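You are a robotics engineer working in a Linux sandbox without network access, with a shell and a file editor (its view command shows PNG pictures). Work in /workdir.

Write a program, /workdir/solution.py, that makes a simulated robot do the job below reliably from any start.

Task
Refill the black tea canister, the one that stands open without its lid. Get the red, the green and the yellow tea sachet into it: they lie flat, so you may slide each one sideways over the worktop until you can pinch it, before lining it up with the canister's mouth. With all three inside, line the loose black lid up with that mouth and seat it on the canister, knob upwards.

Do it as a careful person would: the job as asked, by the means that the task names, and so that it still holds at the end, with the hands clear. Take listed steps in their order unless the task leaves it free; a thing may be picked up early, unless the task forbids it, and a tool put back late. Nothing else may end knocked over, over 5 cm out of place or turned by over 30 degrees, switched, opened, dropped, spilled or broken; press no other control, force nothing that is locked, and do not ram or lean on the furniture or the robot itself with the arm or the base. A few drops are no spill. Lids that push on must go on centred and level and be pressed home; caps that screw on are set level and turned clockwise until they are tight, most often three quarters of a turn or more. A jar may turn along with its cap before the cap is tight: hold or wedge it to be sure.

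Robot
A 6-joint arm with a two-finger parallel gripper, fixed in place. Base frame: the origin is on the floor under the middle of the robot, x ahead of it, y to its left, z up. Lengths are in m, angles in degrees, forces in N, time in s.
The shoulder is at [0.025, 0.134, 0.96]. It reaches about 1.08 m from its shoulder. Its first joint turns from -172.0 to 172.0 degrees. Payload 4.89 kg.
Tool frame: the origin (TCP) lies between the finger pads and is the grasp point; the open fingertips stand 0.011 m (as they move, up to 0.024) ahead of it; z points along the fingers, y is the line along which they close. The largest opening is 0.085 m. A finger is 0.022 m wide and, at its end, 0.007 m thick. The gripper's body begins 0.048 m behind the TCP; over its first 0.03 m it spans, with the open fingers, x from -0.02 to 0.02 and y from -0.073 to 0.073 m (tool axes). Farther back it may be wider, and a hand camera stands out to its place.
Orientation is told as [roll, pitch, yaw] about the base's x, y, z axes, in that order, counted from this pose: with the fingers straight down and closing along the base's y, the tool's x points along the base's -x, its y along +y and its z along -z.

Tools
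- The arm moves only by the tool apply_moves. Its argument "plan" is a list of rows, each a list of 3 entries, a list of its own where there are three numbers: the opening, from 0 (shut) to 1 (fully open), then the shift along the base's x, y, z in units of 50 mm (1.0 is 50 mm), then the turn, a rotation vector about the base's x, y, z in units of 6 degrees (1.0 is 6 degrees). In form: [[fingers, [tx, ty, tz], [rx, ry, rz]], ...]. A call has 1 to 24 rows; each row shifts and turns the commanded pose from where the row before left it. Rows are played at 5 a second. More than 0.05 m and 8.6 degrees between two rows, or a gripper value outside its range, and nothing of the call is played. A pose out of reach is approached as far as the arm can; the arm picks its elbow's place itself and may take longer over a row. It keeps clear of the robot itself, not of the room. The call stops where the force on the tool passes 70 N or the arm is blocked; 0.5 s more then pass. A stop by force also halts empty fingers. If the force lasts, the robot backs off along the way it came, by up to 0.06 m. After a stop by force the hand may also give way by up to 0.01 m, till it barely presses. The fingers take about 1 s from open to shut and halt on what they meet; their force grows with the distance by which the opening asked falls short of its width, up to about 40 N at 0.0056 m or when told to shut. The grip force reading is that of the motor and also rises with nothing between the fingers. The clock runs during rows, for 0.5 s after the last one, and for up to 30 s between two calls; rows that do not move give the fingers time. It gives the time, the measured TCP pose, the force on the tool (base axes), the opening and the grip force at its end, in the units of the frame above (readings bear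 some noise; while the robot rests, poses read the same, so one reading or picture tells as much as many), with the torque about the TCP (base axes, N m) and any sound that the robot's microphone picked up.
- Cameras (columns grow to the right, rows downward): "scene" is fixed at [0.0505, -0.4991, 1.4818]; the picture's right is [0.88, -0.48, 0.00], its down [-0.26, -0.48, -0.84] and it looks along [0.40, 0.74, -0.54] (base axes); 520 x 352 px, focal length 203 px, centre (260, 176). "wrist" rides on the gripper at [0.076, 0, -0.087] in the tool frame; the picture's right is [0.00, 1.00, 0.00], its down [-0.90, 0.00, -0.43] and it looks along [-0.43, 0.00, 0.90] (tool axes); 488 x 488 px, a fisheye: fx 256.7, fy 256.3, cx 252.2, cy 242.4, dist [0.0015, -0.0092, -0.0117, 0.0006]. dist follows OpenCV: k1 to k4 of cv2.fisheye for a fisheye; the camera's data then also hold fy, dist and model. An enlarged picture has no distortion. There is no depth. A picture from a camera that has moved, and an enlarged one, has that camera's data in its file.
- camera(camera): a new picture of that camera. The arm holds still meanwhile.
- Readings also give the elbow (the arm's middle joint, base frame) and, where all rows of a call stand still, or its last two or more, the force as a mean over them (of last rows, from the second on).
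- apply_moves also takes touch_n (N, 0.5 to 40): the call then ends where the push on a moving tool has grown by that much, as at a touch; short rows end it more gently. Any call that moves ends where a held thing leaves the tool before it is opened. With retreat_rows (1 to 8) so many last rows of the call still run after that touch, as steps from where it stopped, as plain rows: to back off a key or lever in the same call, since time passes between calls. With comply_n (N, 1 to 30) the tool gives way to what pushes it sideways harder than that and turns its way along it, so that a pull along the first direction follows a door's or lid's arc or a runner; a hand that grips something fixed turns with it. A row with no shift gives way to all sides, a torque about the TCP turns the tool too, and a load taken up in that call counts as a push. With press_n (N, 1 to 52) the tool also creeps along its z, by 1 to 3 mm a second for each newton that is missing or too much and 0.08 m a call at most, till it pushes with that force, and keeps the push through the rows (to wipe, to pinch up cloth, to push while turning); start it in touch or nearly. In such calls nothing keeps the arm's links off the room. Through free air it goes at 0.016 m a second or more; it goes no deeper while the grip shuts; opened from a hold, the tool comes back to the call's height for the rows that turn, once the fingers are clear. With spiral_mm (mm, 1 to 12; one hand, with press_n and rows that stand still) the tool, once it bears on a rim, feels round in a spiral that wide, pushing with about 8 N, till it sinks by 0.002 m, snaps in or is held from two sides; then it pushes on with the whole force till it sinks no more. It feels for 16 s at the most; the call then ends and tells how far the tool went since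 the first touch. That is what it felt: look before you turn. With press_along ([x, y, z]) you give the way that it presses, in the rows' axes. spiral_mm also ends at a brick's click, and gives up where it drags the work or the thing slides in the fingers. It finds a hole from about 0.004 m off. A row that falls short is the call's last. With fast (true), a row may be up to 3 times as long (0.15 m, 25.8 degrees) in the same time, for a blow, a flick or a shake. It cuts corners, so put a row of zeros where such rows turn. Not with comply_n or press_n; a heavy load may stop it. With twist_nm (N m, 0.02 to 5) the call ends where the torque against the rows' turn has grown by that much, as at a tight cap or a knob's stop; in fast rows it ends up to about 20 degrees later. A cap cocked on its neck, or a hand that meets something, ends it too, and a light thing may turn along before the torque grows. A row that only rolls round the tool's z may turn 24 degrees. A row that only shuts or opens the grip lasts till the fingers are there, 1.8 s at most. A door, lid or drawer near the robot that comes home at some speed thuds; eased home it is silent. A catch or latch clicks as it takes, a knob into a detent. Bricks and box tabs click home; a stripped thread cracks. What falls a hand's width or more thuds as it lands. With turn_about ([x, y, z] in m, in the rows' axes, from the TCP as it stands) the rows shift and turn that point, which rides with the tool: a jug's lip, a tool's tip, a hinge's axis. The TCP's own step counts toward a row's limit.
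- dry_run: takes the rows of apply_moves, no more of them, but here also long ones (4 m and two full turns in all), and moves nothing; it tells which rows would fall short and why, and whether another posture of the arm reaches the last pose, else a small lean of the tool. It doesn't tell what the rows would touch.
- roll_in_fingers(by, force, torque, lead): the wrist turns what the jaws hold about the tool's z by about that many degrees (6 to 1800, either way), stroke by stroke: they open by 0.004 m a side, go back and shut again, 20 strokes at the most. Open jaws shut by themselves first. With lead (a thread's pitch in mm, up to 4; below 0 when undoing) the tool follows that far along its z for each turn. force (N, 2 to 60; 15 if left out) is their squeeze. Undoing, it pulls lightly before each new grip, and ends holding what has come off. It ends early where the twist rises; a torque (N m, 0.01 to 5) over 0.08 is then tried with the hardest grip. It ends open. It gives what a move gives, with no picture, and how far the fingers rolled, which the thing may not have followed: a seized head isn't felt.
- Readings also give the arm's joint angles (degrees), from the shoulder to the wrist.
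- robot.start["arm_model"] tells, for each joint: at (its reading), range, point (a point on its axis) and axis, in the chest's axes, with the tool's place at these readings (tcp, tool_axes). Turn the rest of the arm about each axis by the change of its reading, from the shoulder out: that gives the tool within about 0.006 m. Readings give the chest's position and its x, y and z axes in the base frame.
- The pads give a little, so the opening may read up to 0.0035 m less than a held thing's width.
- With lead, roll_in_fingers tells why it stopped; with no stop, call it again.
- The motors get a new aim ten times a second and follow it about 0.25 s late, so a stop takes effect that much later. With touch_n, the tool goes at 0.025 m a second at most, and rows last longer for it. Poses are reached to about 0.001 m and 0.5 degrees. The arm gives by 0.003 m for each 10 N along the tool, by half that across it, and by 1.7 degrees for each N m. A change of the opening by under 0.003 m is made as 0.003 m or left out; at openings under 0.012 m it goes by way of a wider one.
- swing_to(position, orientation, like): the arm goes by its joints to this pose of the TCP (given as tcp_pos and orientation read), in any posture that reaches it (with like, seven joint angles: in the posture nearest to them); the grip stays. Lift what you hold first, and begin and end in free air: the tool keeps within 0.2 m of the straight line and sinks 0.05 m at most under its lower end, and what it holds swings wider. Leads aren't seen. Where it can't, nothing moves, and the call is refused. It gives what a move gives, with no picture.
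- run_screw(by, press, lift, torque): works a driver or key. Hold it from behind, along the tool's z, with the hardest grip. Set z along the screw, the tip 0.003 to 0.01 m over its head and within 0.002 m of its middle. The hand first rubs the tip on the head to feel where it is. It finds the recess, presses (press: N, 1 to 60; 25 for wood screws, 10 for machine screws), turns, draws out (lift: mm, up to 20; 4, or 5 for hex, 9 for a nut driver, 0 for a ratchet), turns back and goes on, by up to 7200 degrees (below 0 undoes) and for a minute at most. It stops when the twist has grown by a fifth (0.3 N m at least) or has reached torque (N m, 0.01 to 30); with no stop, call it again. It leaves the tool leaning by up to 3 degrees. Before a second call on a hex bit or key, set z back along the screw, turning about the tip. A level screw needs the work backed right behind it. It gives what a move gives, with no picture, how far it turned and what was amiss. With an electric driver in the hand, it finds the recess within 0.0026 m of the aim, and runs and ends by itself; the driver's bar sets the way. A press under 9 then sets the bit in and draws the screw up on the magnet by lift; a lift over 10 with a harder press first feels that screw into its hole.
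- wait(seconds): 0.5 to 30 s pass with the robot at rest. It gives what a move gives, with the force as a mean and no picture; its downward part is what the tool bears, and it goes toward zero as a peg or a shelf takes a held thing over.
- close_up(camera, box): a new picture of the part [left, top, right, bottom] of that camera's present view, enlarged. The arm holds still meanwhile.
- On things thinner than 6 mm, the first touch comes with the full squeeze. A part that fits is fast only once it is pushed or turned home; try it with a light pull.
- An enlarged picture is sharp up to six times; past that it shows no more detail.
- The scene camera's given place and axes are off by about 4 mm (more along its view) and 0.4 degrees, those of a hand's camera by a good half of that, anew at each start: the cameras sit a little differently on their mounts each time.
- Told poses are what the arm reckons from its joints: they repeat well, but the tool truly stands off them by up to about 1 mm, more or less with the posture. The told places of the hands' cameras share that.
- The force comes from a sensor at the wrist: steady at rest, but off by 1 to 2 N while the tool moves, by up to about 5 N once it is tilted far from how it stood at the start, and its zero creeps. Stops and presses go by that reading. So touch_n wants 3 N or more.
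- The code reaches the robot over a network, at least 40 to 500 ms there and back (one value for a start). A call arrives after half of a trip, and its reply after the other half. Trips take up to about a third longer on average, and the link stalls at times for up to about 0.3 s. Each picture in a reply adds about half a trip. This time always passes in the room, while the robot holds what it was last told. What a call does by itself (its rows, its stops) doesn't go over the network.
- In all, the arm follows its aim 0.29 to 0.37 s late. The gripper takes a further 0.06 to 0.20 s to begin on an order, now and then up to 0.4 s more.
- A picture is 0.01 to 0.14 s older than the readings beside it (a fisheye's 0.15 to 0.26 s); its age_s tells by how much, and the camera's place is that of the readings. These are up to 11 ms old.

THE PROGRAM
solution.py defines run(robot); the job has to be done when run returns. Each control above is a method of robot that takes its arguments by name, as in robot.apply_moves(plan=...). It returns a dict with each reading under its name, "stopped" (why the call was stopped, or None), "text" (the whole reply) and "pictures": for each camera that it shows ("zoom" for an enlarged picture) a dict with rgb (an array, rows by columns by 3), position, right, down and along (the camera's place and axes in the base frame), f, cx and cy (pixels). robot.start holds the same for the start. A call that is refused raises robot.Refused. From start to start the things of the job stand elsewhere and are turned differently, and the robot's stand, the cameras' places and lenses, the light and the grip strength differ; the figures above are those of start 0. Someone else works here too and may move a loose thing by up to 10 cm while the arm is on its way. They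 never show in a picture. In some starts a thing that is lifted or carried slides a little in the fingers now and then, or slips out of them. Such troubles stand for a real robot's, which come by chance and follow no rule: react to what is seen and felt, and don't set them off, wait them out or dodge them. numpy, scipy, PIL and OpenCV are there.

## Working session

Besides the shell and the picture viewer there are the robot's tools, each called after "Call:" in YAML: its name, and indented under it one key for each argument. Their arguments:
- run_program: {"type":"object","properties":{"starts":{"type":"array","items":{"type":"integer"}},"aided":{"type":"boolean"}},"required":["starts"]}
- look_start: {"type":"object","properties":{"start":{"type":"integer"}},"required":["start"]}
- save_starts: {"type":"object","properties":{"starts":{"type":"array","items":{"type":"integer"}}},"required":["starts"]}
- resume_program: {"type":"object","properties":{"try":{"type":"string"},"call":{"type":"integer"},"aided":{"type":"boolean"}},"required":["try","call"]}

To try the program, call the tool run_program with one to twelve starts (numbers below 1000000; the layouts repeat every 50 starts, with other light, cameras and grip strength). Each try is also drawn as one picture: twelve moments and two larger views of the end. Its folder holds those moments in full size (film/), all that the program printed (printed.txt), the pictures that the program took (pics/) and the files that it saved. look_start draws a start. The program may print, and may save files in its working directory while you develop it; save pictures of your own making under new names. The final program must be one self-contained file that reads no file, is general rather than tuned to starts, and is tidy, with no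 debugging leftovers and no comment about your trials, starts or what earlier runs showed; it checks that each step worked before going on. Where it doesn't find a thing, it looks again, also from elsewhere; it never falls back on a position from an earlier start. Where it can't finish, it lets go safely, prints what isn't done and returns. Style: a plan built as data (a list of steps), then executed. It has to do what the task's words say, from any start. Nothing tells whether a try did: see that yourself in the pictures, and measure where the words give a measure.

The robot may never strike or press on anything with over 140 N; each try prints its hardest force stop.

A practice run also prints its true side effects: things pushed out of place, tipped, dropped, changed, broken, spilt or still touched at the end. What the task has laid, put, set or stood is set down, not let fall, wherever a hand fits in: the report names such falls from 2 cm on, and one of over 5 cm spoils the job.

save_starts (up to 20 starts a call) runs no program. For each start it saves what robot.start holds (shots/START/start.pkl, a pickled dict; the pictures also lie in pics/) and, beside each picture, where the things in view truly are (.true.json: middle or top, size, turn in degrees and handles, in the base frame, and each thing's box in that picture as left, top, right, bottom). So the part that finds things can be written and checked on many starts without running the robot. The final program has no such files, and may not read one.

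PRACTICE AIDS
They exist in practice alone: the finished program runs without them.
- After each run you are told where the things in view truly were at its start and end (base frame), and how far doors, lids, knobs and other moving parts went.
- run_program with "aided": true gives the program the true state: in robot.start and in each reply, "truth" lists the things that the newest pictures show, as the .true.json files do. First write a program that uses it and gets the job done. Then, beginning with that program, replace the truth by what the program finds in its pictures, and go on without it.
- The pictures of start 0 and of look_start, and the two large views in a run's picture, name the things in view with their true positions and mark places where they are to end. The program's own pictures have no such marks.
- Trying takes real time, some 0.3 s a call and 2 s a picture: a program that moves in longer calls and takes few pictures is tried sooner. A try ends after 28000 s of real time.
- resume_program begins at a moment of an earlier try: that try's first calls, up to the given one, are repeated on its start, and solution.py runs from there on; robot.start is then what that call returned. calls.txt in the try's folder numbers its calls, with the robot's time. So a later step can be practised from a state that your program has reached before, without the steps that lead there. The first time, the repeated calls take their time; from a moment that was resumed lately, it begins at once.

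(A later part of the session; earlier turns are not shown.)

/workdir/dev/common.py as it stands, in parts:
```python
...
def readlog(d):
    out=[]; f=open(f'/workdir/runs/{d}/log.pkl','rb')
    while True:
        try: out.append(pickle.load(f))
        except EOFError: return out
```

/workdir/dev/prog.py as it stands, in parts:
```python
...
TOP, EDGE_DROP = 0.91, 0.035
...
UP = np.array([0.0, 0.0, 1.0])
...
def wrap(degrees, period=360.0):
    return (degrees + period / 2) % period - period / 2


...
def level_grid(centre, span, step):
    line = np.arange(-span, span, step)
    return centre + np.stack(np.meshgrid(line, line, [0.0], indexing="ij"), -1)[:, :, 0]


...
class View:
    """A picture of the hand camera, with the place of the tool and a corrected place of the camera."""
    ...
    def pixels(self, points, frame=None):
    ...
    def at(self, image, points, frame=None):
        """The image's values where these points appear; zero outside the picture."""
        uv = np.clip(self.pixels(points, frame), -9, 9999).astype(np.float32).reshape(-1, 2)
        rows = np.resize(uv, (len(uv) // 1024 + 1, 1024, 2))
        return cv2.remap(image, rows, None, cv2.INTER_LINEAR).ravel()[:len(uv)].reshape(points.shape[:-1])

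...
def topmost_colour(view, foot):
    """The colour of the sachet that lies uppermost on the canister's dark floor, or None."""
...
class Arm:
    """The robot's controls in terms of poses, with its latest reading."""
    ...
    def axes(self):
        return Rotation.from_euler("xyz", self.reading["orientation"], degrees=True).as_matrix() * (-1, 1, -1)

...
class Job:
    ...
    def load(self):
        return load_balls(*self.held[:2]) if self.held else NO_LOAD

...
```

Call:
run_program:
  starts: [3,1,5,8,14,19,21,26]
  aided: true

```text
start 3: the program ran to its end; ended at 1929 s after 744 calls; force stops 0; side effects: none; picture: runs/025_start3/film.png
truly, at the start (base frame, m): black tea sachet middle [0.594, 0.326, 0.912], turned -143.0 degrees; tea canister middle [0.652, 0.451, 0.982], turned -45.0 degrees; green tea sachet middle [0.53, 0.506, 0.912], turned 130.0 degrees; camomile sachet middle [0.773, 0.379, 0.912], turned -96.0 degrees; tea canister lid middle [0.834, 0.21, 0.934], turned -47.0 degrees
truly, at the end (base frame, m): tea canister middle [0.652, 0.451, 0.982], turned -45.0 degrees; green tea sachet middle [0.651, 0.445, 0.921], turned 166.0 degrees; camomile sachet middle [0.654, 0.45, 0.926], turned -134.0 degrees; tea canister lid middle [0.834, 0.21, 0.934], turned -47.0 degrees; sugar canister lid middle [0.954, 0.531, 1.071], turned -45.0 degrees; sugar canister middle [0.954, 0.531, 0.982], turned -45.0 degrees; coffee canister lid middle [1.068, 0.432, 1.071], turned -45.0 degrees; kettle switch middle [0.902, 0.148, 0.948], turned to 0.0 degrees (shut 0.0, open 14.0); kettle lid middle [1.008, 0.116, 1.125], turned to -0.0 degrees (shut 0.0, open 82.0)
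truly, parts that move: dishwasher program dial turns from 0 (shut) to 240 (open) degrees: -0 at the start, -0 to -0 on the way, -0 at the end; kettle switch turns from 0 (shut) to 14 (open) degrees: 0 at the start, 0 to 0 on the way, 0 at the end; kettle lid turns from 0 (shut) to 82 (open) degrees: -0 at the start, -0 to -0 on the way, -0 at the end; dishwasher power button slides from 0 (shut) to 2 (open) mm: -0 at the start, -0 to -0 on the way, -0 at the end; right sink cupboard door turns from 0 (shut) to 95 (open) degrees: 0 at the start, 0 to 0 on the way, 0 at the end
Done: the worktop is surveyed.
Setback: the red sachet has slipped from the fingers.
Setback: the red sachet stays hemmed in.
Setback: the red sachet has slipped from the fingers.
Setback: the red sachet stays hemmed in.
Setback: the red sachet stays hemmed in.
Setback: the red sachet stays hemmed in.
Done: the red sachet is in the canister.
Setback: the green sachet has slipped from the fingers.
Setback: the green sachet is seen neither on the worktop nor in the canister.
Setback: the green sachet is seen neither on the worktop nor in the canister.
Setback: the green sachet is seen neither on the worktop nor in the canister.
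Setback: the green sachet is seen neither on the worktop nor in the canister.
Setback: the green sachet is seen neither on the worktop nor in the canister.
Setback: the green sachet is seen neither on the worktop nor in the canister.
Setback: the green sachet is seen neither on the worktop nor in the canister.
Setback: the green sachet is seen neither on the worktop nor in the canister.
Setback: the green sachet is seen neither on the worktop nor in the canister.
NOT DONE: the green sachet is in the canister.
Setback: the yellow sachet has slipped from the fingers.
Done: the yellow sachet is in the canister.
NOT DONE: the lid is seated.
Done: the hand is clear.

start 1: the program ran to its end; ended at 685 s after 248 calls; force stops 0; side effects: none; picture: runs/025_start1/film.png
truly, at the start (base frame, m): black tea sachet middle [0.471, 0.505, 0.912], turned -45.0 degrees; tea canister middle [0.694, 0.502, 0.982], turned 11.0 degrees; green tea sachet middle [0.551, 0.387, 0.912], turned 67.0 degrees; camomile sachet middle [0.809, 0.406, 0.912], turned -133.0 degrees; tea canister lid middle [0.897, 0.293, 0.934], turned -83.0 degrees
truly, at the end (base frame, m): tea canister middle [0.696, 0.5, 0.982], turned 10.0 degrees; tea canister lid middle [0.695, 0.499, 1.071], turned -38.0 degrees; sugar canister lid middle [0.99, 0.566, 1.071], turned -45.0 degrees; sugar canister middle [0.99, 0.566, 0.982], turned -45.0 degrees; coffee canister lid middle [1.103, 0.467, 1.071], turned -45.0 degrees; kettle switch middle [0.938, 0.183, 0.948], turned to 0.0 degrees (shut 0.0, open 14.0); kettle lid middle [1.043, 0.151, 1.125], turned to -0.0 degrees (shut 0.0, open 82.0)
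truly, parts that move: dishwasher program dial turns from 0 (shut) to 240 (open) degrees: -0 at the start, -0 to -0 on the way, -0 at the end; kettle lid turns from 0 (shut) to 82 (open) degrees: -0 at the start, -0 to -0 on the way, -0 at the end; kettle switch turns from 0 (shut) to 14 (open) degrees: 0 at the start, 0 to 0 on the way, 0 at the end; right sink cupboard door turns from 0 (shut) to 95 (open) degrees: 0 at the start, 0 to 0 on the way, 0 at the end; dishwasher power button slides from 0 (shut) to 2 (open) mm: -0 at the start, -0 to -0 on the way, -0 at the end
Done: the worktop is surveyed.
Setback: the red sachet has slipped from the fingers.
Setback: the red sachet has slipped from the fingers.
Done: the red sachet is in the canister.
Setback: the green sachet has slipped from the fingers.
Setback: the green sachet has slipped from the fingers.
Done: the green sachet is in the canister.
Setback: the yellow sachet has slipped from the fingers.
Done: the yellow sachet is in the canister.
Done: the lid is seated.
Done: the hand is clear.

start 5: the program ran to its end; ended at 665 s after 253 calls; force stops 0; side effects: none; picture: runs/025_start5/film.png
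truly, at the start (base frame, m): black tea sachet middle [0.517, 0.392, 0.912], turned 165.0 degrees; tea canister middle [0.683, 0.52, 0.982], turned 44.0 degrees; green tea sachet middle [0.682, 0.29, 0.912], turned 128.0 degrees; camomile sachet middle [0.734, 0.366, 0.912], turned 140.0 degrees; tea canister lid middle [0.881, 0.233, 0.934], turned 46.0 degrees
truly, at the end (base frame, m): tea canister middle [0.682, 0.52, 0.982], turned 44.0 degrees; tea canister lid middle [0.681, 0.519, 1.071], turned 46.0 degrees; sugar canister lid middle [0.955, 0.46, 1.071], turned -45.0 degrees; sugar canister middle [0.955, 0.46, 0.982], turned -45.0 degrees; coffee canister lid middle [1.068, 0.361, 1.071], turned -45.0 degrees; kettle switch middle [0.902, 0.077, 0.948], turned to 0.0 degrees (shut 0.0, open 14.0); kettle lid middle [1.008, 0.045, 1.125], turned to -0.0 degrees (shut 0.0, open 82.0)
truly, parts that move: dishwasher program dial turns from 0 (shut) to 240 (open) degrees: -0 at the start, -0 to -0 on the way, -0 at the end; kettle switch turns from 0 (shut) to 14 (open) degrees: 0 at the start, 0 to 0 on the way, 0 at the end; kettle lid turns from 0 (shut) to 82 (open) degrees: -0 at the start, -0 to -0 on the way, -0 at the end
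Done: the worktop is surveyed.
Setback: the red sachet has slipped from the fingers.
Setback: the red sachet has slipped from the fingers.
Done: the red sachet is in the canister.
Setback: the green sachet has slipped from the fingers.
Setback: the green sachet has slipped from the fingers.
Done: the green sachet is in the canister.
Setback: the yellow sachet has slipped from the fingers.
Done: the yellow sachet is in the canister.
Done: the lid is seated.
Done: the hand is clear.

start 8: the program ran to its end; ended at 636 s after 243 calls; force stops 0; side effects: none; picture: runs/025_start8/film.png
truly, at the start (base frame, m): black tea sachet middle [0.575, 0.431, 0.912], turned -150.0 degrees; tea canister middle [0.679, 0.536, 0.982], turned 47.0 degrees; green tea sachet middle [0.65, 0.241, 0.912], turned -11.0 degrees; camomile sachet middle [0.794, 0.253, 0.912], turned -45.0 degrees; tea canister lid middle [0.749, 0.153, 0.934], turned 139.0 degrees
truly, at the end (base frame, m): tea canister middle [0.678, 0.534, 0.982], turned 47.0 degrees; tea canister lid middle [0.677, 0.534, 1.071], turned 139.0 degrees; sugar canister lid middle [0.99, 0.495, 1.071], turned -45.0 degrees; sugar canister middle [0.99, 0.495, 0.982], turned -45.0 degrees; coffee canister lid middle [1.103, 0.396, 1.071], turned -45.0 degrees; kettle switch middle [0.938, 0.113, 0.948], turned to 0.0 degrees (shut 0.0, open 14.0); kettle lid middle [1.043, 0.081, 1.125], turned to -0.0 degrees (shut 0.0, open 82.0)
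truly, parts that move: dishwasher program dial turns from 0 (shut) to 240 (open) degrees: -0 at the start, -0 to -0 on the way, -0 at the end; kettle switch turns from 0 (shut) to 14 (open) degrees: 0 at the start, 0 to 0 on the way, 0 at the end; kettle lid turns from 0 (shut) to 82 (open) degrees: -0 at the start, -0 to -0 on the way, -0 at the end; right sink cupboard door turns from 0 (shut) to 95 (open) degrees: 0 at the start, 0 to 0 on the way, 0 at the end
Done: the worktop is surveyed.
Setback: the red sachet has slipped from the fingers.
Setback: the red sachet has slipped from the fingers.
Done: the red sachet is in the canister.
Setback: the green sachet has slipped from the fingers.
Setback: the green sachet has slipped from the fingers.
Done: the green sachet is in the canister.
Setback: the yellow sachet has slipped from the fingers.
Done: the yellow sachet is in the canister.
Done: the lid is seated.
Done: the hand is clear.

start 14: the program ran to its end; ended at 635 s after 242 calls; force stops 0; side effects: none; picture: runs/025_start14/film.png
truly, at the start (base frame, m): black tea sachet middle [0.57, 0.453, 0.912], turned 40.0 degrees; tea canister middle [0.634, 0.572, 0.982], turned 36.0 degrees; green tea sachet middle [0.695, 0.441, 0.912], turned -28.0 degrees; camomile sachet middle [0.776, 0.342, 0.912], turned -45.0 degrees; tea canister lid middle [0.863, 0.241, 0.934], turned -7.0 degrees
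truly, at the end (base frame, m): tea canister middle [0.634, 0.57, 0.982], turned 35.0 degrees; tea canister lid middle [0.634, 0.568, 1.071], turned 24.0 degrees; sugar canister lid middle [0.99, 0.566, 1.071], turned -45.0 degrees; sugar canister middle [0.99, 0.566, 0.982], turned -45.0 degrees; kettle switch middle [0.938, 0.184, 0.948], turned to 0.0 degrees (shut 0.0, open 14.0); coffee canister lid middle [1.103, 0.467, 1.071], turned -45.0 degrees; kettle lid middle [1.043, 0.152, 1.125], turned to -0.0 degrees (shut 0.0, open 82.0)
truly, parts that move: dishwasher program dial turns from 0 (shut) to 240 (open) degrees: -0 at the start, -0 to -0 on the way, -0 at the end; kettle lid turns from 0 (shut) to 82 (open) degrees: -0 at the start, -0 to -0 on the way, -0 at the end; kettle switch turns from 0 (shut) to 14 (open) degrees: 0 at the start, 0 to 0 on the way, 0 at the end; dishwasher power button slides from 0 (shut) to 2 (open) mm: -0 at the start, -0 to -0 on the way, -0 at the end; right sink cupboard door turns from 0 (shut) to 95 (open) degrees: 0 at the start, 0 to 0 on the way, 0 at the end
Done: the worktop is surveyed.
Setback: the red sachet has slipped from the fingers.
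Setback: the red sachet has slipped from the fingers.
Done: the red sachet is in the canister.
Setback: the green sachet has slipped from the fingers.
Setback: the green sachet has slipped from the fingers.
Done: the green sachet is in the canister.
Setback: the yellow sachet has slipped from the fingers.
Done: the yellow sachet is in the canister.
Done: the lid is seated.
Done: the hand is clear.

start 19: the program ran to its end; ended at 1597 s after 594 calls; force stops 0; side effects: none; picture: runs/025_start19/film.png
truly, at the start (base frame, m): black tea sachet middle [0.467, 0.507, 0.912], turned -46.0 degrees; tea canister middle [0.645, 0.63, 0.982], turned -76.0 degrees; green tea sachet middle [0.653, 0.286, 0.912], turned -107.0 degrees; camomile sachet middle [0.556, 0.427, 0.912], turned -177.0 degrees; tea canister lid middle [0.821, 0.454, 0.934], turned 52.0 degrees
truly, at the end (base frame, m): tea canister middle [0.644, 0.627, 0.982], turned -76.0 degrees; tea canister lid middle [0.643, 0.626, 1.071], turned 52.0 degrees; sugar canister lid middle [0.99, 0.566, 1.071], turned -45.0 degrees; sugar canister middle [0.99, 0.566, 0.982], turned -45.0 degrees; kettle switch middle [0.938, 0.184, 0.948], turned to 0.0 degrees (shut 0.0, open 14.0); coffee canister lid middle [1.103, 0.467, 1.071], turned -45.0 degrees; kettle lid middle [1.043, 0.152, 1.125], turned to -0.0 degrees (shut 0.0, open 82.0)
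truly, parts that move: dishwasher program dial turns from 0 (shut) to 240 (open) degrees: -0 at the start, -0 to -0 on the way, -0 at the end; kettle switch turns from 0 (shut) to 14 (open) degrees: 0 at the start, 0 to 0 on the way, 0 at the end; kettle lid turns from 0 (shut) to 82 (open) degrees: -0 at the start, -0 to -0 on the way, -0 at the end; dishwasher power button slides from 0 (shut) to 2 (open) mm: -0 at the start, -0 to -0 on the way, -0 at the end
Done: the worktop is surveyed.
Setback: the red sachet has slipped from the fingers.
Setback: the red sachet has slipped from the fingers.
Setback: the red sachet stays hemmed in.
Setback: a move ended early: stopped in row 5: the held thing left the tool; the commanded pose is now the measured one.
Setback: a move ended early: stopped in row 7: the held thing left the tool; the commanded pose is now the measured one.
Done: the red sachet is in the canister.
Setback: the green sachet has slipped from the fingers.
Setback: the green sachet has slipped from the fingers.
Setback: a move ended early: stopped in row 20: the held thing left the tool; the commanded pose is now the measured one.
Setback: a finger came down on something beside the green sachet.
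Setback: a finger came down on something beside the green sachet.
Done: the green sachet is in the canister.
Setback: a move ended early: stopped in row 10: the held thing left the tool; the commanded pose is now the measured one.
Setback: a move ended early: stopped in row 24: the held thing left the tool; the commanded pose is now the measured one.
Setback: a move ended early: stopped in row 20: the held thing left the tool; the commanded pose is now the measured one.
Done: the yellow sachet is in the canister.
Done: the lid is seated.
Done: the hand is clear.

start 21: the program ran to its end; ended at 800 s after 298 calls; force stops 0; side effects: none; picture: runs/025_start21/film.png
truly, at the start (base frame, m): black tea sachet middle [0.522, 0.375, 0.912], turned -26.0 degrees; tea canister middle [0.751, 0.525, 0.982], turned 58.0 degrees; green tea sachet middle [0.65, 0.407, 0.912], turned -33.0 degrees; camomile sachet middle [0.698, 0.233, 0.912], turned 2.0 degrees; tea canister lid middle [0.852, 0.305, 0.934], turned -40.0 degrees
truly, at the end (base frame, m): tea canister middle [0.749, 0.523, 0.982], turned 59.0 degrees; tea canister lid middle [0.748, 0.521, 1.071], turned -40.0 degrees; sugar canister lid middle [0.99, 0.495, 1.071], turned -45.0 degrees; sugar canister middle [0.99, 0.495, 0.982], turned -45.0 degrees; coffee canister lid middle [1.103, 0.396, 1.071], turned -45.0 degrees; kettle switch middle [0.938, 0.112, 0.948], turned to 0.0 degrees (shut 0.0, open 14.0); kettle lid middle [1.043, 0.081, 1.125], turned to -0.0 degrees (shut 0.0, open 82.0)
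truly, parts that move: dishwasher program dial turns from 0 (shut) to 240 (open) degrees: -0 at the start, -0 to -0 on the way, -0 at the end; kettle switch turns from 0 (shut) to 14 (open) degrees: 0 at the start, 0 to 0 on the way, 0 at the end; kettle lid turns from 0 (shut) to 82 (open) degrees: -0 at the start, -0 to -0 on the way, -0 at the end; dishwasher power button slides from 0 (shut) to 2 (open) mm: -0 at the start, -0 to -0 on the way, -0 at the end; right sink cupboard door turns from 0 (shut) to 95 (open) degrees: 0 at the start, 0 to 0 on the way, 0 at the end
Done: the worktop is surveyed.
Setback: the red sachet has slipped from the fingers.
Setback: the red sachet has slipped from the fingers.
Done: the red sachet is in the canister.
Setback: the green sachet has slipped from the fingers.
Setback: the green sachet has slipped from the fingers.
Done: the green sachet is in the canister.
Setback: the yellow sachet has slipped from the fingers.
Done: the yellow sachet is in the canister.
Done: the lid is seated.
Done: the hand is clear.

start 26: the program ran to its end; ended at 1290 s after 481 calls; force stops 0; side effects: green tea sachet on the floor; green tea sachet was dropped, not set down; picture: runs/025_start26/film.png
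truly, at the start (base frame, m): black tea sachet middle [0.617, 0.315, 0.912], turned -53.0 degrees; tea canister middle [0.799, 0.502, 0.982], turned -45.0 degrees; green tea sachet middle [0.699, 0.223, 0.912], turned -101.0 degrees; camomile sachet middle [0.81, 0.328, 0.912], turned 32.0 degrees; tea canister lid middle [0.942, 0.281, 0.934], turned 178.0 degrees
truly, at the end (base frame, m): tea canister middle [0.799, 0.502, 0.982], turned -45.0 degrees; tea canister lid middle [0.942, 0.281, 0.934], turned 178.0 degrees; sugar canister lid middle [1.025, 0.46, 1.071], turned -45.0 degrees; sugar canister middle [1.025, 0.46, 0.982], turned -45.0 degrees; coffee canister lid middle [1.138, 0.361, 1.071], turned -45.0 degrees; kettle switch middle [0.973, 0.077, 0.948], turned to 0.0 degrees (shut 0.0, open 14.0); kettle lid middle [1.078, 0.045, 1.125], turned to -0.0 degrees (shut 0.0, open 82.0)
truly, parts that move: dishwasher program dial turns from 0 (shut) to 240 (open) degrees: -0 at the start, -0 to -0 on the way, -0 at the end; kettle lid turns from 0 (shut) to 82 (open) degrees: -0 at the start, -0 to -0 on the way, -0 at the end; kettle switch turns from 0 (shut) to 14 (open) degrees: 0 at the start, 0 to 0 on the way, 0 at the end; right sink cupboard door turns from 0 (shut) to 95 (open) degrees: 0 at the start, 0 to 0 on the way, 0 at the end; dishwasher power button slides from 0 (shut) to 2 (open) mm: -0 at the start, -0 to -0 on the way, -0 at the end
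Done: the worktop is surveyed.
Setback: the red sachet has slipped from the fingers.
Setback: the red sachet has slipped from the fingers.
Done: the red sachet is in the canister.
Setback: the green sachet has slipped from the fingers.
Setback: the green sachet has slipped from the fingers.
Setback: the green sachet stays hemmed in.
Setback: the green sachet stays hemmed in.
Setback: the green sachet is no longer where it was.
Setback: the green sachet is seen neither on the worktop nor in the canister.
Setback: the green sachet is seen neither on the worktop nor in the canister.
Setback: the green sachet is seen neither on the worktop nor in the canister.
Setback: the green sachet is seen neither on the worktop nor in the canister.
Setback: the green sachet is seen neither on the worktop nor in the canister.
NOT DONE: the green sachet is in the canister.
Setback: the yellow sachet has slipped from the fingers.
Done: the yellow sachet is in the canister.
NOT DONE: the lid is seated.
Done: the hand is clear.
```

```bash
cd /workdir/dev; cat > slides.py <<'E'
from common import *
import sys
for d in sys.argv[1:]:
    L=readlog(d)
    def S(i):
        return {t['name'][:5]:(np.round(np.array(t['centre'])*1000).astype(int).tolist(),t['tilt']) for t in L[i][2].get('truth',[]) if 'sachet' in t['name']}
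    for i,(n,k,r) in enumerate(L):
        if k.get('press_n')==4:
            a,b=S(i-1),S(i+3); p,q=L[i-1][2],r
            near={c:v for c,v in a.items() if np.linalg.norm(np.array(v[0][:2])-np.array(p['tcp_pos'][:2])*1000)<85}
            print(d[9:],i,'p%d'%p['orientation'][1],np.round(np.array(p['tcp_pos'])*1000).astype(int),np.round((np.array(q['tcp_pos'])-p['tcp_pos'])*1000).astype(int),'F%.0f'%q['force'][2],(q['stopped'] or '')[:12],'|',' '.join(f"{c}{v[0]}t{v[1]}>{(np.array(b[c][0])-v[0]).tolist() if c in b else None}" for c,v in near.items()).replace(', ',','))
E
python3 slides.py 025_start26 025_start19 | cut -c1-160; python3 slides.py 025_start3 | cut -c1-160 | awk 'NR<9 || NR%4==0'
```

```text
26 68 p0 [673 432 938] [-52 -30  -2] F0  | black[686,438,912]t0>[-23,-13,0]
26 145 p0 [736 358 941] [-51  29  -7] F5  | green[748,351,916]t6>[-3,2,0] camom[811,328,912]t0>[-2,0,0]
26 158 p0 [732 360 941] [-51  30  -7] F5  | green[745,353,916]t6>[-3,2,0] camom[809,328,912]t0>[-2,1,0]
26 171 p0 [731 362 941] [-51  30  -8] F5  | green[742,355,915]t6>[-3,2,1] camom[807,329,912]t0>[-1,1,0]
26 184 p0 [727 364 940] [-52  30  -6] F0  | green[739,357,915]t5>[-12,8,1]
26 196 p0 [739 365 942] [-60   0   0] F3  | green[727,365,915]t4>[-60,0,1] camom[795,336,912]t0>[-60,0,0]
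26 209 p0 [652 373 941] [-52  30  -1] F3  | green[667,366,915]t4>[-43,23,0]
26 222 p0 [618 380 941] [30 52  0] F3  | green[624,389,915]t5>[27,49,1] camom[694,360,912]t0>[25,47,0]
26 245 p0 [656 449 941] [-31 -52   0] F4  | green[651,439,915]t3>[-29,-49,0] camom[719,408,912]t0>[-24,-39,0]
26 258 p0 [630 396 942] [-51 -30   0] F3  | green[622,390,915]t4>[-49,-30,0] camom[695,369,912]t0>[-45,-22,0]
26 271 p0 [578 350 942] [-30  52   0] F3  | green[573,361,915]t5>[-30,51,0] camom[650,347,912]t0>[-28,54,0]
26 283 p0 [542 423 941] [  0 -60   0] F5  | green[543,412,915]t4>[-1,-53,0] camom[622,402,912]t0>[-1,-51,0]
26 296 p0 [540 370 941] [  0 -61   0] F6  | green[542,359,915]t4>[-2,-55,0] camom[621,351,912]t0>[-4,-61,0]
26 314 p0 [544 294 941] [-30  52   0] F3  | green[540,304,914]t8>[-31,51,1] camom[617,290,912]t0>[-28,51,0]
26 337 p0 [508 366 941] [  0 -60  -2] F2  | green[510,355,915]t4>[-29,-101,-913] camom[589,341,912]t0>[-2,-52,0]
19 61 p0 [566 491 942] [60  0  0] F3  | black[578,492,915]t175>[60,0,0] camom[556,427,912]t0>[54,2,0]
19 74 p15 [648 486 944] [-52  30   0] F5  | black[638,492,917]t173>[-51,29,-2] camom[610,429,913]t2>[-47,30,-1]
19 87 p-15 [577 527 943] [ 51 -29   0] F4  | black[587,521,915]t175>[47,-23,0] camom[563,459,912]t0>[73,-31,0]
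19 100 p0 [619 498 942] [-60   0   0] F4  | black[634,498,915]t175>[-57,0,0] camom[636,428,912]t0>[-52,1,0]
19 113 p0 [566 499 941] [60  0  0] F3  | black[577,499,915]t175>[51,1,0] camom[584,429,912]t0>[60,0,0]
19 126 p0 [615 501 941] [-61   0  -1] F3  | black[628,500,915]t176>[-52,2,0] camom[644,429,912]t0>[-53,1,0]
19 138 p0 [565 503 941] [60  0  0] F5  | black[576,502,915]t176>[51,2,0] camom[591,430,912]t0>[56,2,0]
19 159 p0 [613 504 941] [-60   0   0] F4  | black[627,504,915]t176>[-51,1,0] camom[647,432,912]t0>[-55,-1,0]
19 172 p0 [565 506 941] [60  0  0] F5  | black[576,505,915]t176>[50,2,0] camom[592,431,912]t0>[61,4,0]
19 185 p-14 [639 507 944] [-61   0   0] F4  | black[626,507,915]t175>[-52,3,0] camom[653,435,912]t0>[-73,-2,0]
19 201 p0 [585 510 941] [-60   0  -2] F5  | black[574,510,915]t176>[-35,3,-3] camom[580,433,912]t0>[-21,0,0]
19 317 p0 [650 505 939] [ 30 -52   0] F3  | green[643,517,912]t0>[18,-25,0]
19 352 p0 [541 486 942] [60  0  0] F4  | green[553,486,916]t4>[60,0,0] camom[559,433,912]t0>[53,2,0]
19 365 p0 [603 491 943] [ 51 -30   0] F4  | green[613,486,916]t5>[51,-30,1] camom[612,436,912]t0>[48,-26,0]
19 394 p0 [652 464 942] [-51  29  -2] F2  | green[664,456,916]t5>[-41,15,1] camom[661,410,912]t0>[-52,17,0]
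19 406 p0 [635 465 944] [-52  31   0] F4  | green[624,472,917]t1>[-52,30,0] camom[610,428,912]t0>[-50,29,0]
19 435 p0 [559 501 944] [60  0  0] F3  | green[572,502,917]t1>[59,0,-1] camom[560,457,912]t0>[44,-1,0]
19 514 p0 [570 474 939] [ 30 -51   0] F5  | camom[577,462,912]t0>[15,-19,0]
3 45 p0 [473 468 942] [ 51 -30   0] F5  | black[483,463,915]t176>[47,-28,1] green[530,507,912]t0>[28,-16,0]
3 57 p15 [530 420 943] [  0 -59  -7] F5  | black[530,434,916]t175>[0,-1,0] green[558,491,912]t0>[0,-1,0]
3 70 p15 [530 418 943] [  0 -59  -7] F5  | black[530,433,916]t175>[0,-1,0] green[558,491,912]t0>[0,-1,0]
3 83 p15 [529 418 943] [  1 -60  -7] F4  | black[530,432,916]t175>[0,0,0] green[558,490,912]t0>[0,0,0]
3 96 p15 [530 416 943] [  0 -59  -7] F5  | black[530,431,917]t172>[0,0,-1] green[558,490,912]t0>[0,0,0]
3 109 p15 [530 416 943] [  0 -59  -7] F5  | black[530,431,916]t174>[0,-1,0] green[557,490,912]t0>[0,0,0]
3 132 p15 [530 416 943] [  0 -60  -7] F3  | black[530,430,916]t174>[0,0,0] green[557,490,912]t0>[0,0,0]
3 144 p14 [530 415 943] [  0 -60  -7] F4  | black[530,430,916]t173>[0,-1,0] green[557,490,912]t0>[0,0,0]
3 219 p0 [702 220 942] [-30  52   0] F5  | black[695,231,915]t3>[-27,46,0] camom[729,292,912]t0>[-24,42,0]
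3 278 p0 [731 240 942] [-52  30   0] F3  | black[720,247,915]t4>[-49,27,1] camom[748,303,912]t0>[-42,23,0]
3 329 p0 [688 265 943] [ 52 -29  -8] F3  | black[677,272,916]t6>[7,-4,0] camom[712,322,912]t0>[6,-2,0]
3 390 p0 [691 252 942] [ 29 -51  -7] F4  | black[686,264,916]t6>[0,-1,0] camom[719,319,912]t0>[0,0,0]
3 442 p0 [684 264 943] [ 29 -52   0] F3  | black[689,255,915]t4>[29,-53,1] camom[724,308,912]t0>[28,-51,0]
3 501 p0 [728 251 943] [-52  30   0] F6  | black[718,259,916]t4>[-51,28,0] camom[752,305,912]t0>[-44,23,0]
```

```bash
cd /workdir/dev; cat > peeks.py <<'E'
"""all pictures taken straight over the canister: what topmost_colour says, and the true top sachet"""
import sys,glob
from common import *
exec(open('prog.py').read())
NM={'black tea sachet':'red','green tea sachet':'green','camomile sachet':'yellow'}
class Fake:
    def __init__(s,st): s.start=st
def peeks(d):
    L=readlog(d); arm=Arm(Fake(L[0][2])); rd=None; known={}
    for i,(n,k,r) in enumerate(L):
        if 'tcp_pos' in r and n!='camera': rd=r
        for t in r.get('truth',[]): known[t['name']]=t
        if n=='camera' and 'tea canister' in known and rd['opening']>0.05 and rd['grip_force']<2:
            c=np.array(known['tea canister']['centre']); p=r['pictures']['wrist']
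            if np.linalg.norm((np.array(p['position'])-c)[:2])<0.012 and p['position'][2]<1.24:
                ins=sorted((t['centre'][2],NM[m]) for m,t in known.items() if m in NM and np.linalg.norm((np.array(t['centre'])-c)[:2])<0.05 and t['centre'][2]<1.0)
                yield i,View(p,rd,arm.mount,np.zeros(6)),np.append(c[:2],TOP),[x[1] for x in ins],p['rgb']
if __name__=='__main__':
    ims=[]
    for i,v,foot,ins,rgb in peeks(sys.argv[1]):
        print(i,ins,topmost_colour(v,foot)); u=v.pixels(foot).astype(int); ims.append(cv2.resize((255*(rgb[u[1]-60:u[1]+60,u[0]-60:u[0]+60,::-1]/255.)**0.45).astype(np.uint8),(240,240)))
    cv2.imwrite('a.png',np.hstack(ims[:3]+ims[-1:]))
E
rm -f a.png; python3 peeks.py 025_start3
```

```text
523 ['red'] red
553 ['red', 'green'] None
571 ['red', 'green'] None
589 ['red', 'green'] None
607 ['red', 'green'] None
624 ['red', 'green'] None
642 ['red', 'green'] None
661 ['red', 'green'] None
679 ['red', 'green'] None
698 ['red', 'green'] None
741 ['red', 'green', 'yellow'] yellow
```

View /workdir/dev/a.png

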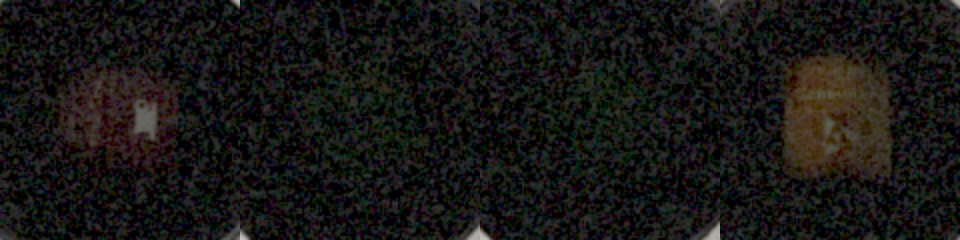

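```bash
cd /workdir/dev; cat > t22.py <<'E'
exec(open('peeks.py').read().split("if __na"+"me")[0])
import os,pickle
if not os.path.exists('peeks.pkl'):
    out=[]
    for d in sorted(glob.glob('../runs/0*_start*')):
        d=d.split('/')[-1]
        if not os.path.exists(f'../runs/{d}/log.pkl') or int(d[:3])<8 or 17<=int(d[:3])<=22: continue
        try:
            for i,v,foot,ins,rgb in peeks(d):
                g=level_grid(foot+0.015*UP,0.08,0.0015).reshape(-1,3); r=np.linalg.norm((g-foot)[:,:2],axis=1)
                out.append((d,i,ins,r,np.stack([v.at(c,g) for c in cv2.split(v.rgb)],-1),topmost_colour(v,foot)))
        except Exception as e: print(d,repr(e)[:60])
    pickle.dump(out,open('peeks.pkl','wb'))
P=pickle.load(open('peeks.pkl','rb')); print(len(P))
res={}
for d,i,ins,r,rgb,old in P:
    glow=rgb[r<0.035].mean(0)-rgb[(r>0.055)&(r<0.08)].mean(0)
    hue=wrap(cv2.cvtColor(np.float32(glow-glow.min()+1e-3)[None,None],cv2.COLOR_RGB2HSV)[0,0,0])
    res.setdefault(ins[-1] if ins else None,[]).append((round(float(np.ptp(glow))*1000,1),round(float(hue)),d[1:3]+'_'+d[9:],old))
for k,v in res.items():
    v.sort(); print(k,len(v),'hue',np.percentile([x[1] for x in v],[0,5,50,95,100]),'old wrong',sum(x[3]!=k for x in v)); print('   ',v[:14])
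E
python3 t22.py
```

```text
142
None 12 hue [-156.   -127.95   42.    119.7   167.  ] old wrong 0
    [(0.2, -83, '10_6', None), (0.2, 20, '09_1', None), (0.2, 81, '09_18', None), (0.3, -75, '09_10', None), (0.3, 48, '10_22', None), (0.4, 36, '10_32', None), (0.5, -105, '09_13', None), (0.6, 51, '10_2', None), (0.6, 61, '10_3', None), (0.6, 167, '10_27', None), (1.0, -156, '10_19', None), (1.0, 68, '10_29', None)]
red 44 hue [-10.    -4.85   4.    12.    12.  ] old wrong 1
    [(4.7, 1, '14_6', 'red'), (7.1, 6, '25_21', 'red'), (9.2, 9, '14_2', 'red'), (9.2, 12, '25_26', 'red'), (9.3, 10, '11_2', 'red'), (9.4, 9, '16_2', 'red'), (9.8, 7, '23_6', 'red'), (9.9, 6, '16_6', 'red'), (10.1, 11, '25_26', 'red'), (10.2, 12, '25_26', 'red'), (10.8, 12, '25_26', 'red'), (11.0, 12, '25_26', 'red'), (11.3, 12, '25_26', 'red'), (12.6, 8, '13_31', 'red')]
green 47 hue [ 83.   85.9 110.  129.1 131. ] old wrong 9
    [(2.8, 110, '25_3', None), (4.3, 111, '25_3', None), (4.3, 115, '25_3', None), (4.4, 131, '25_3', None), (4.5, 113, '25_3', None), (5.0, 113, '25_3', None), (5.1, 107, '25_3', None), (5.1, 119, '25_3', None), (5.1, 124, '25_3', None), (6.2, 105, '25_21', 'green'), (6.2, 118, '24_12', 'green'), (6.6, 83, '14_31', 'green'), (7.9, 105, '14_6', 'green'), (8.5, 104, '23_6', 'green')]
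yellow 39 hue [20.  23.  29.  37.1 45. ] old wrong 0
    [(16.7, 23, '14_2', 'yellow'), (36.6, 28, '25_26', 'yellow'), (40.8, 28, '14_6', 'yellow'), (40.9, 24, '14_31', 'yellow'), (41.2, 28, '23_6', 'yellow'), (41.2, 29, '16_6', 'yellow'), (41.6, 20, '25_1', 'yellow'), (41.8, 24, '13_31', 'yellow'), (46.0, 25, '23_31', 'yellow'), (46.8, 28, '16_2', 'yellow'), (51.9, 28, '25_21', 'yellow'), (60.1, 28, '25_3', 'yellow'), (61.6, 29, '13_1', 'yellow'), (66.9, 28, '24_12', 'yellow')]
```

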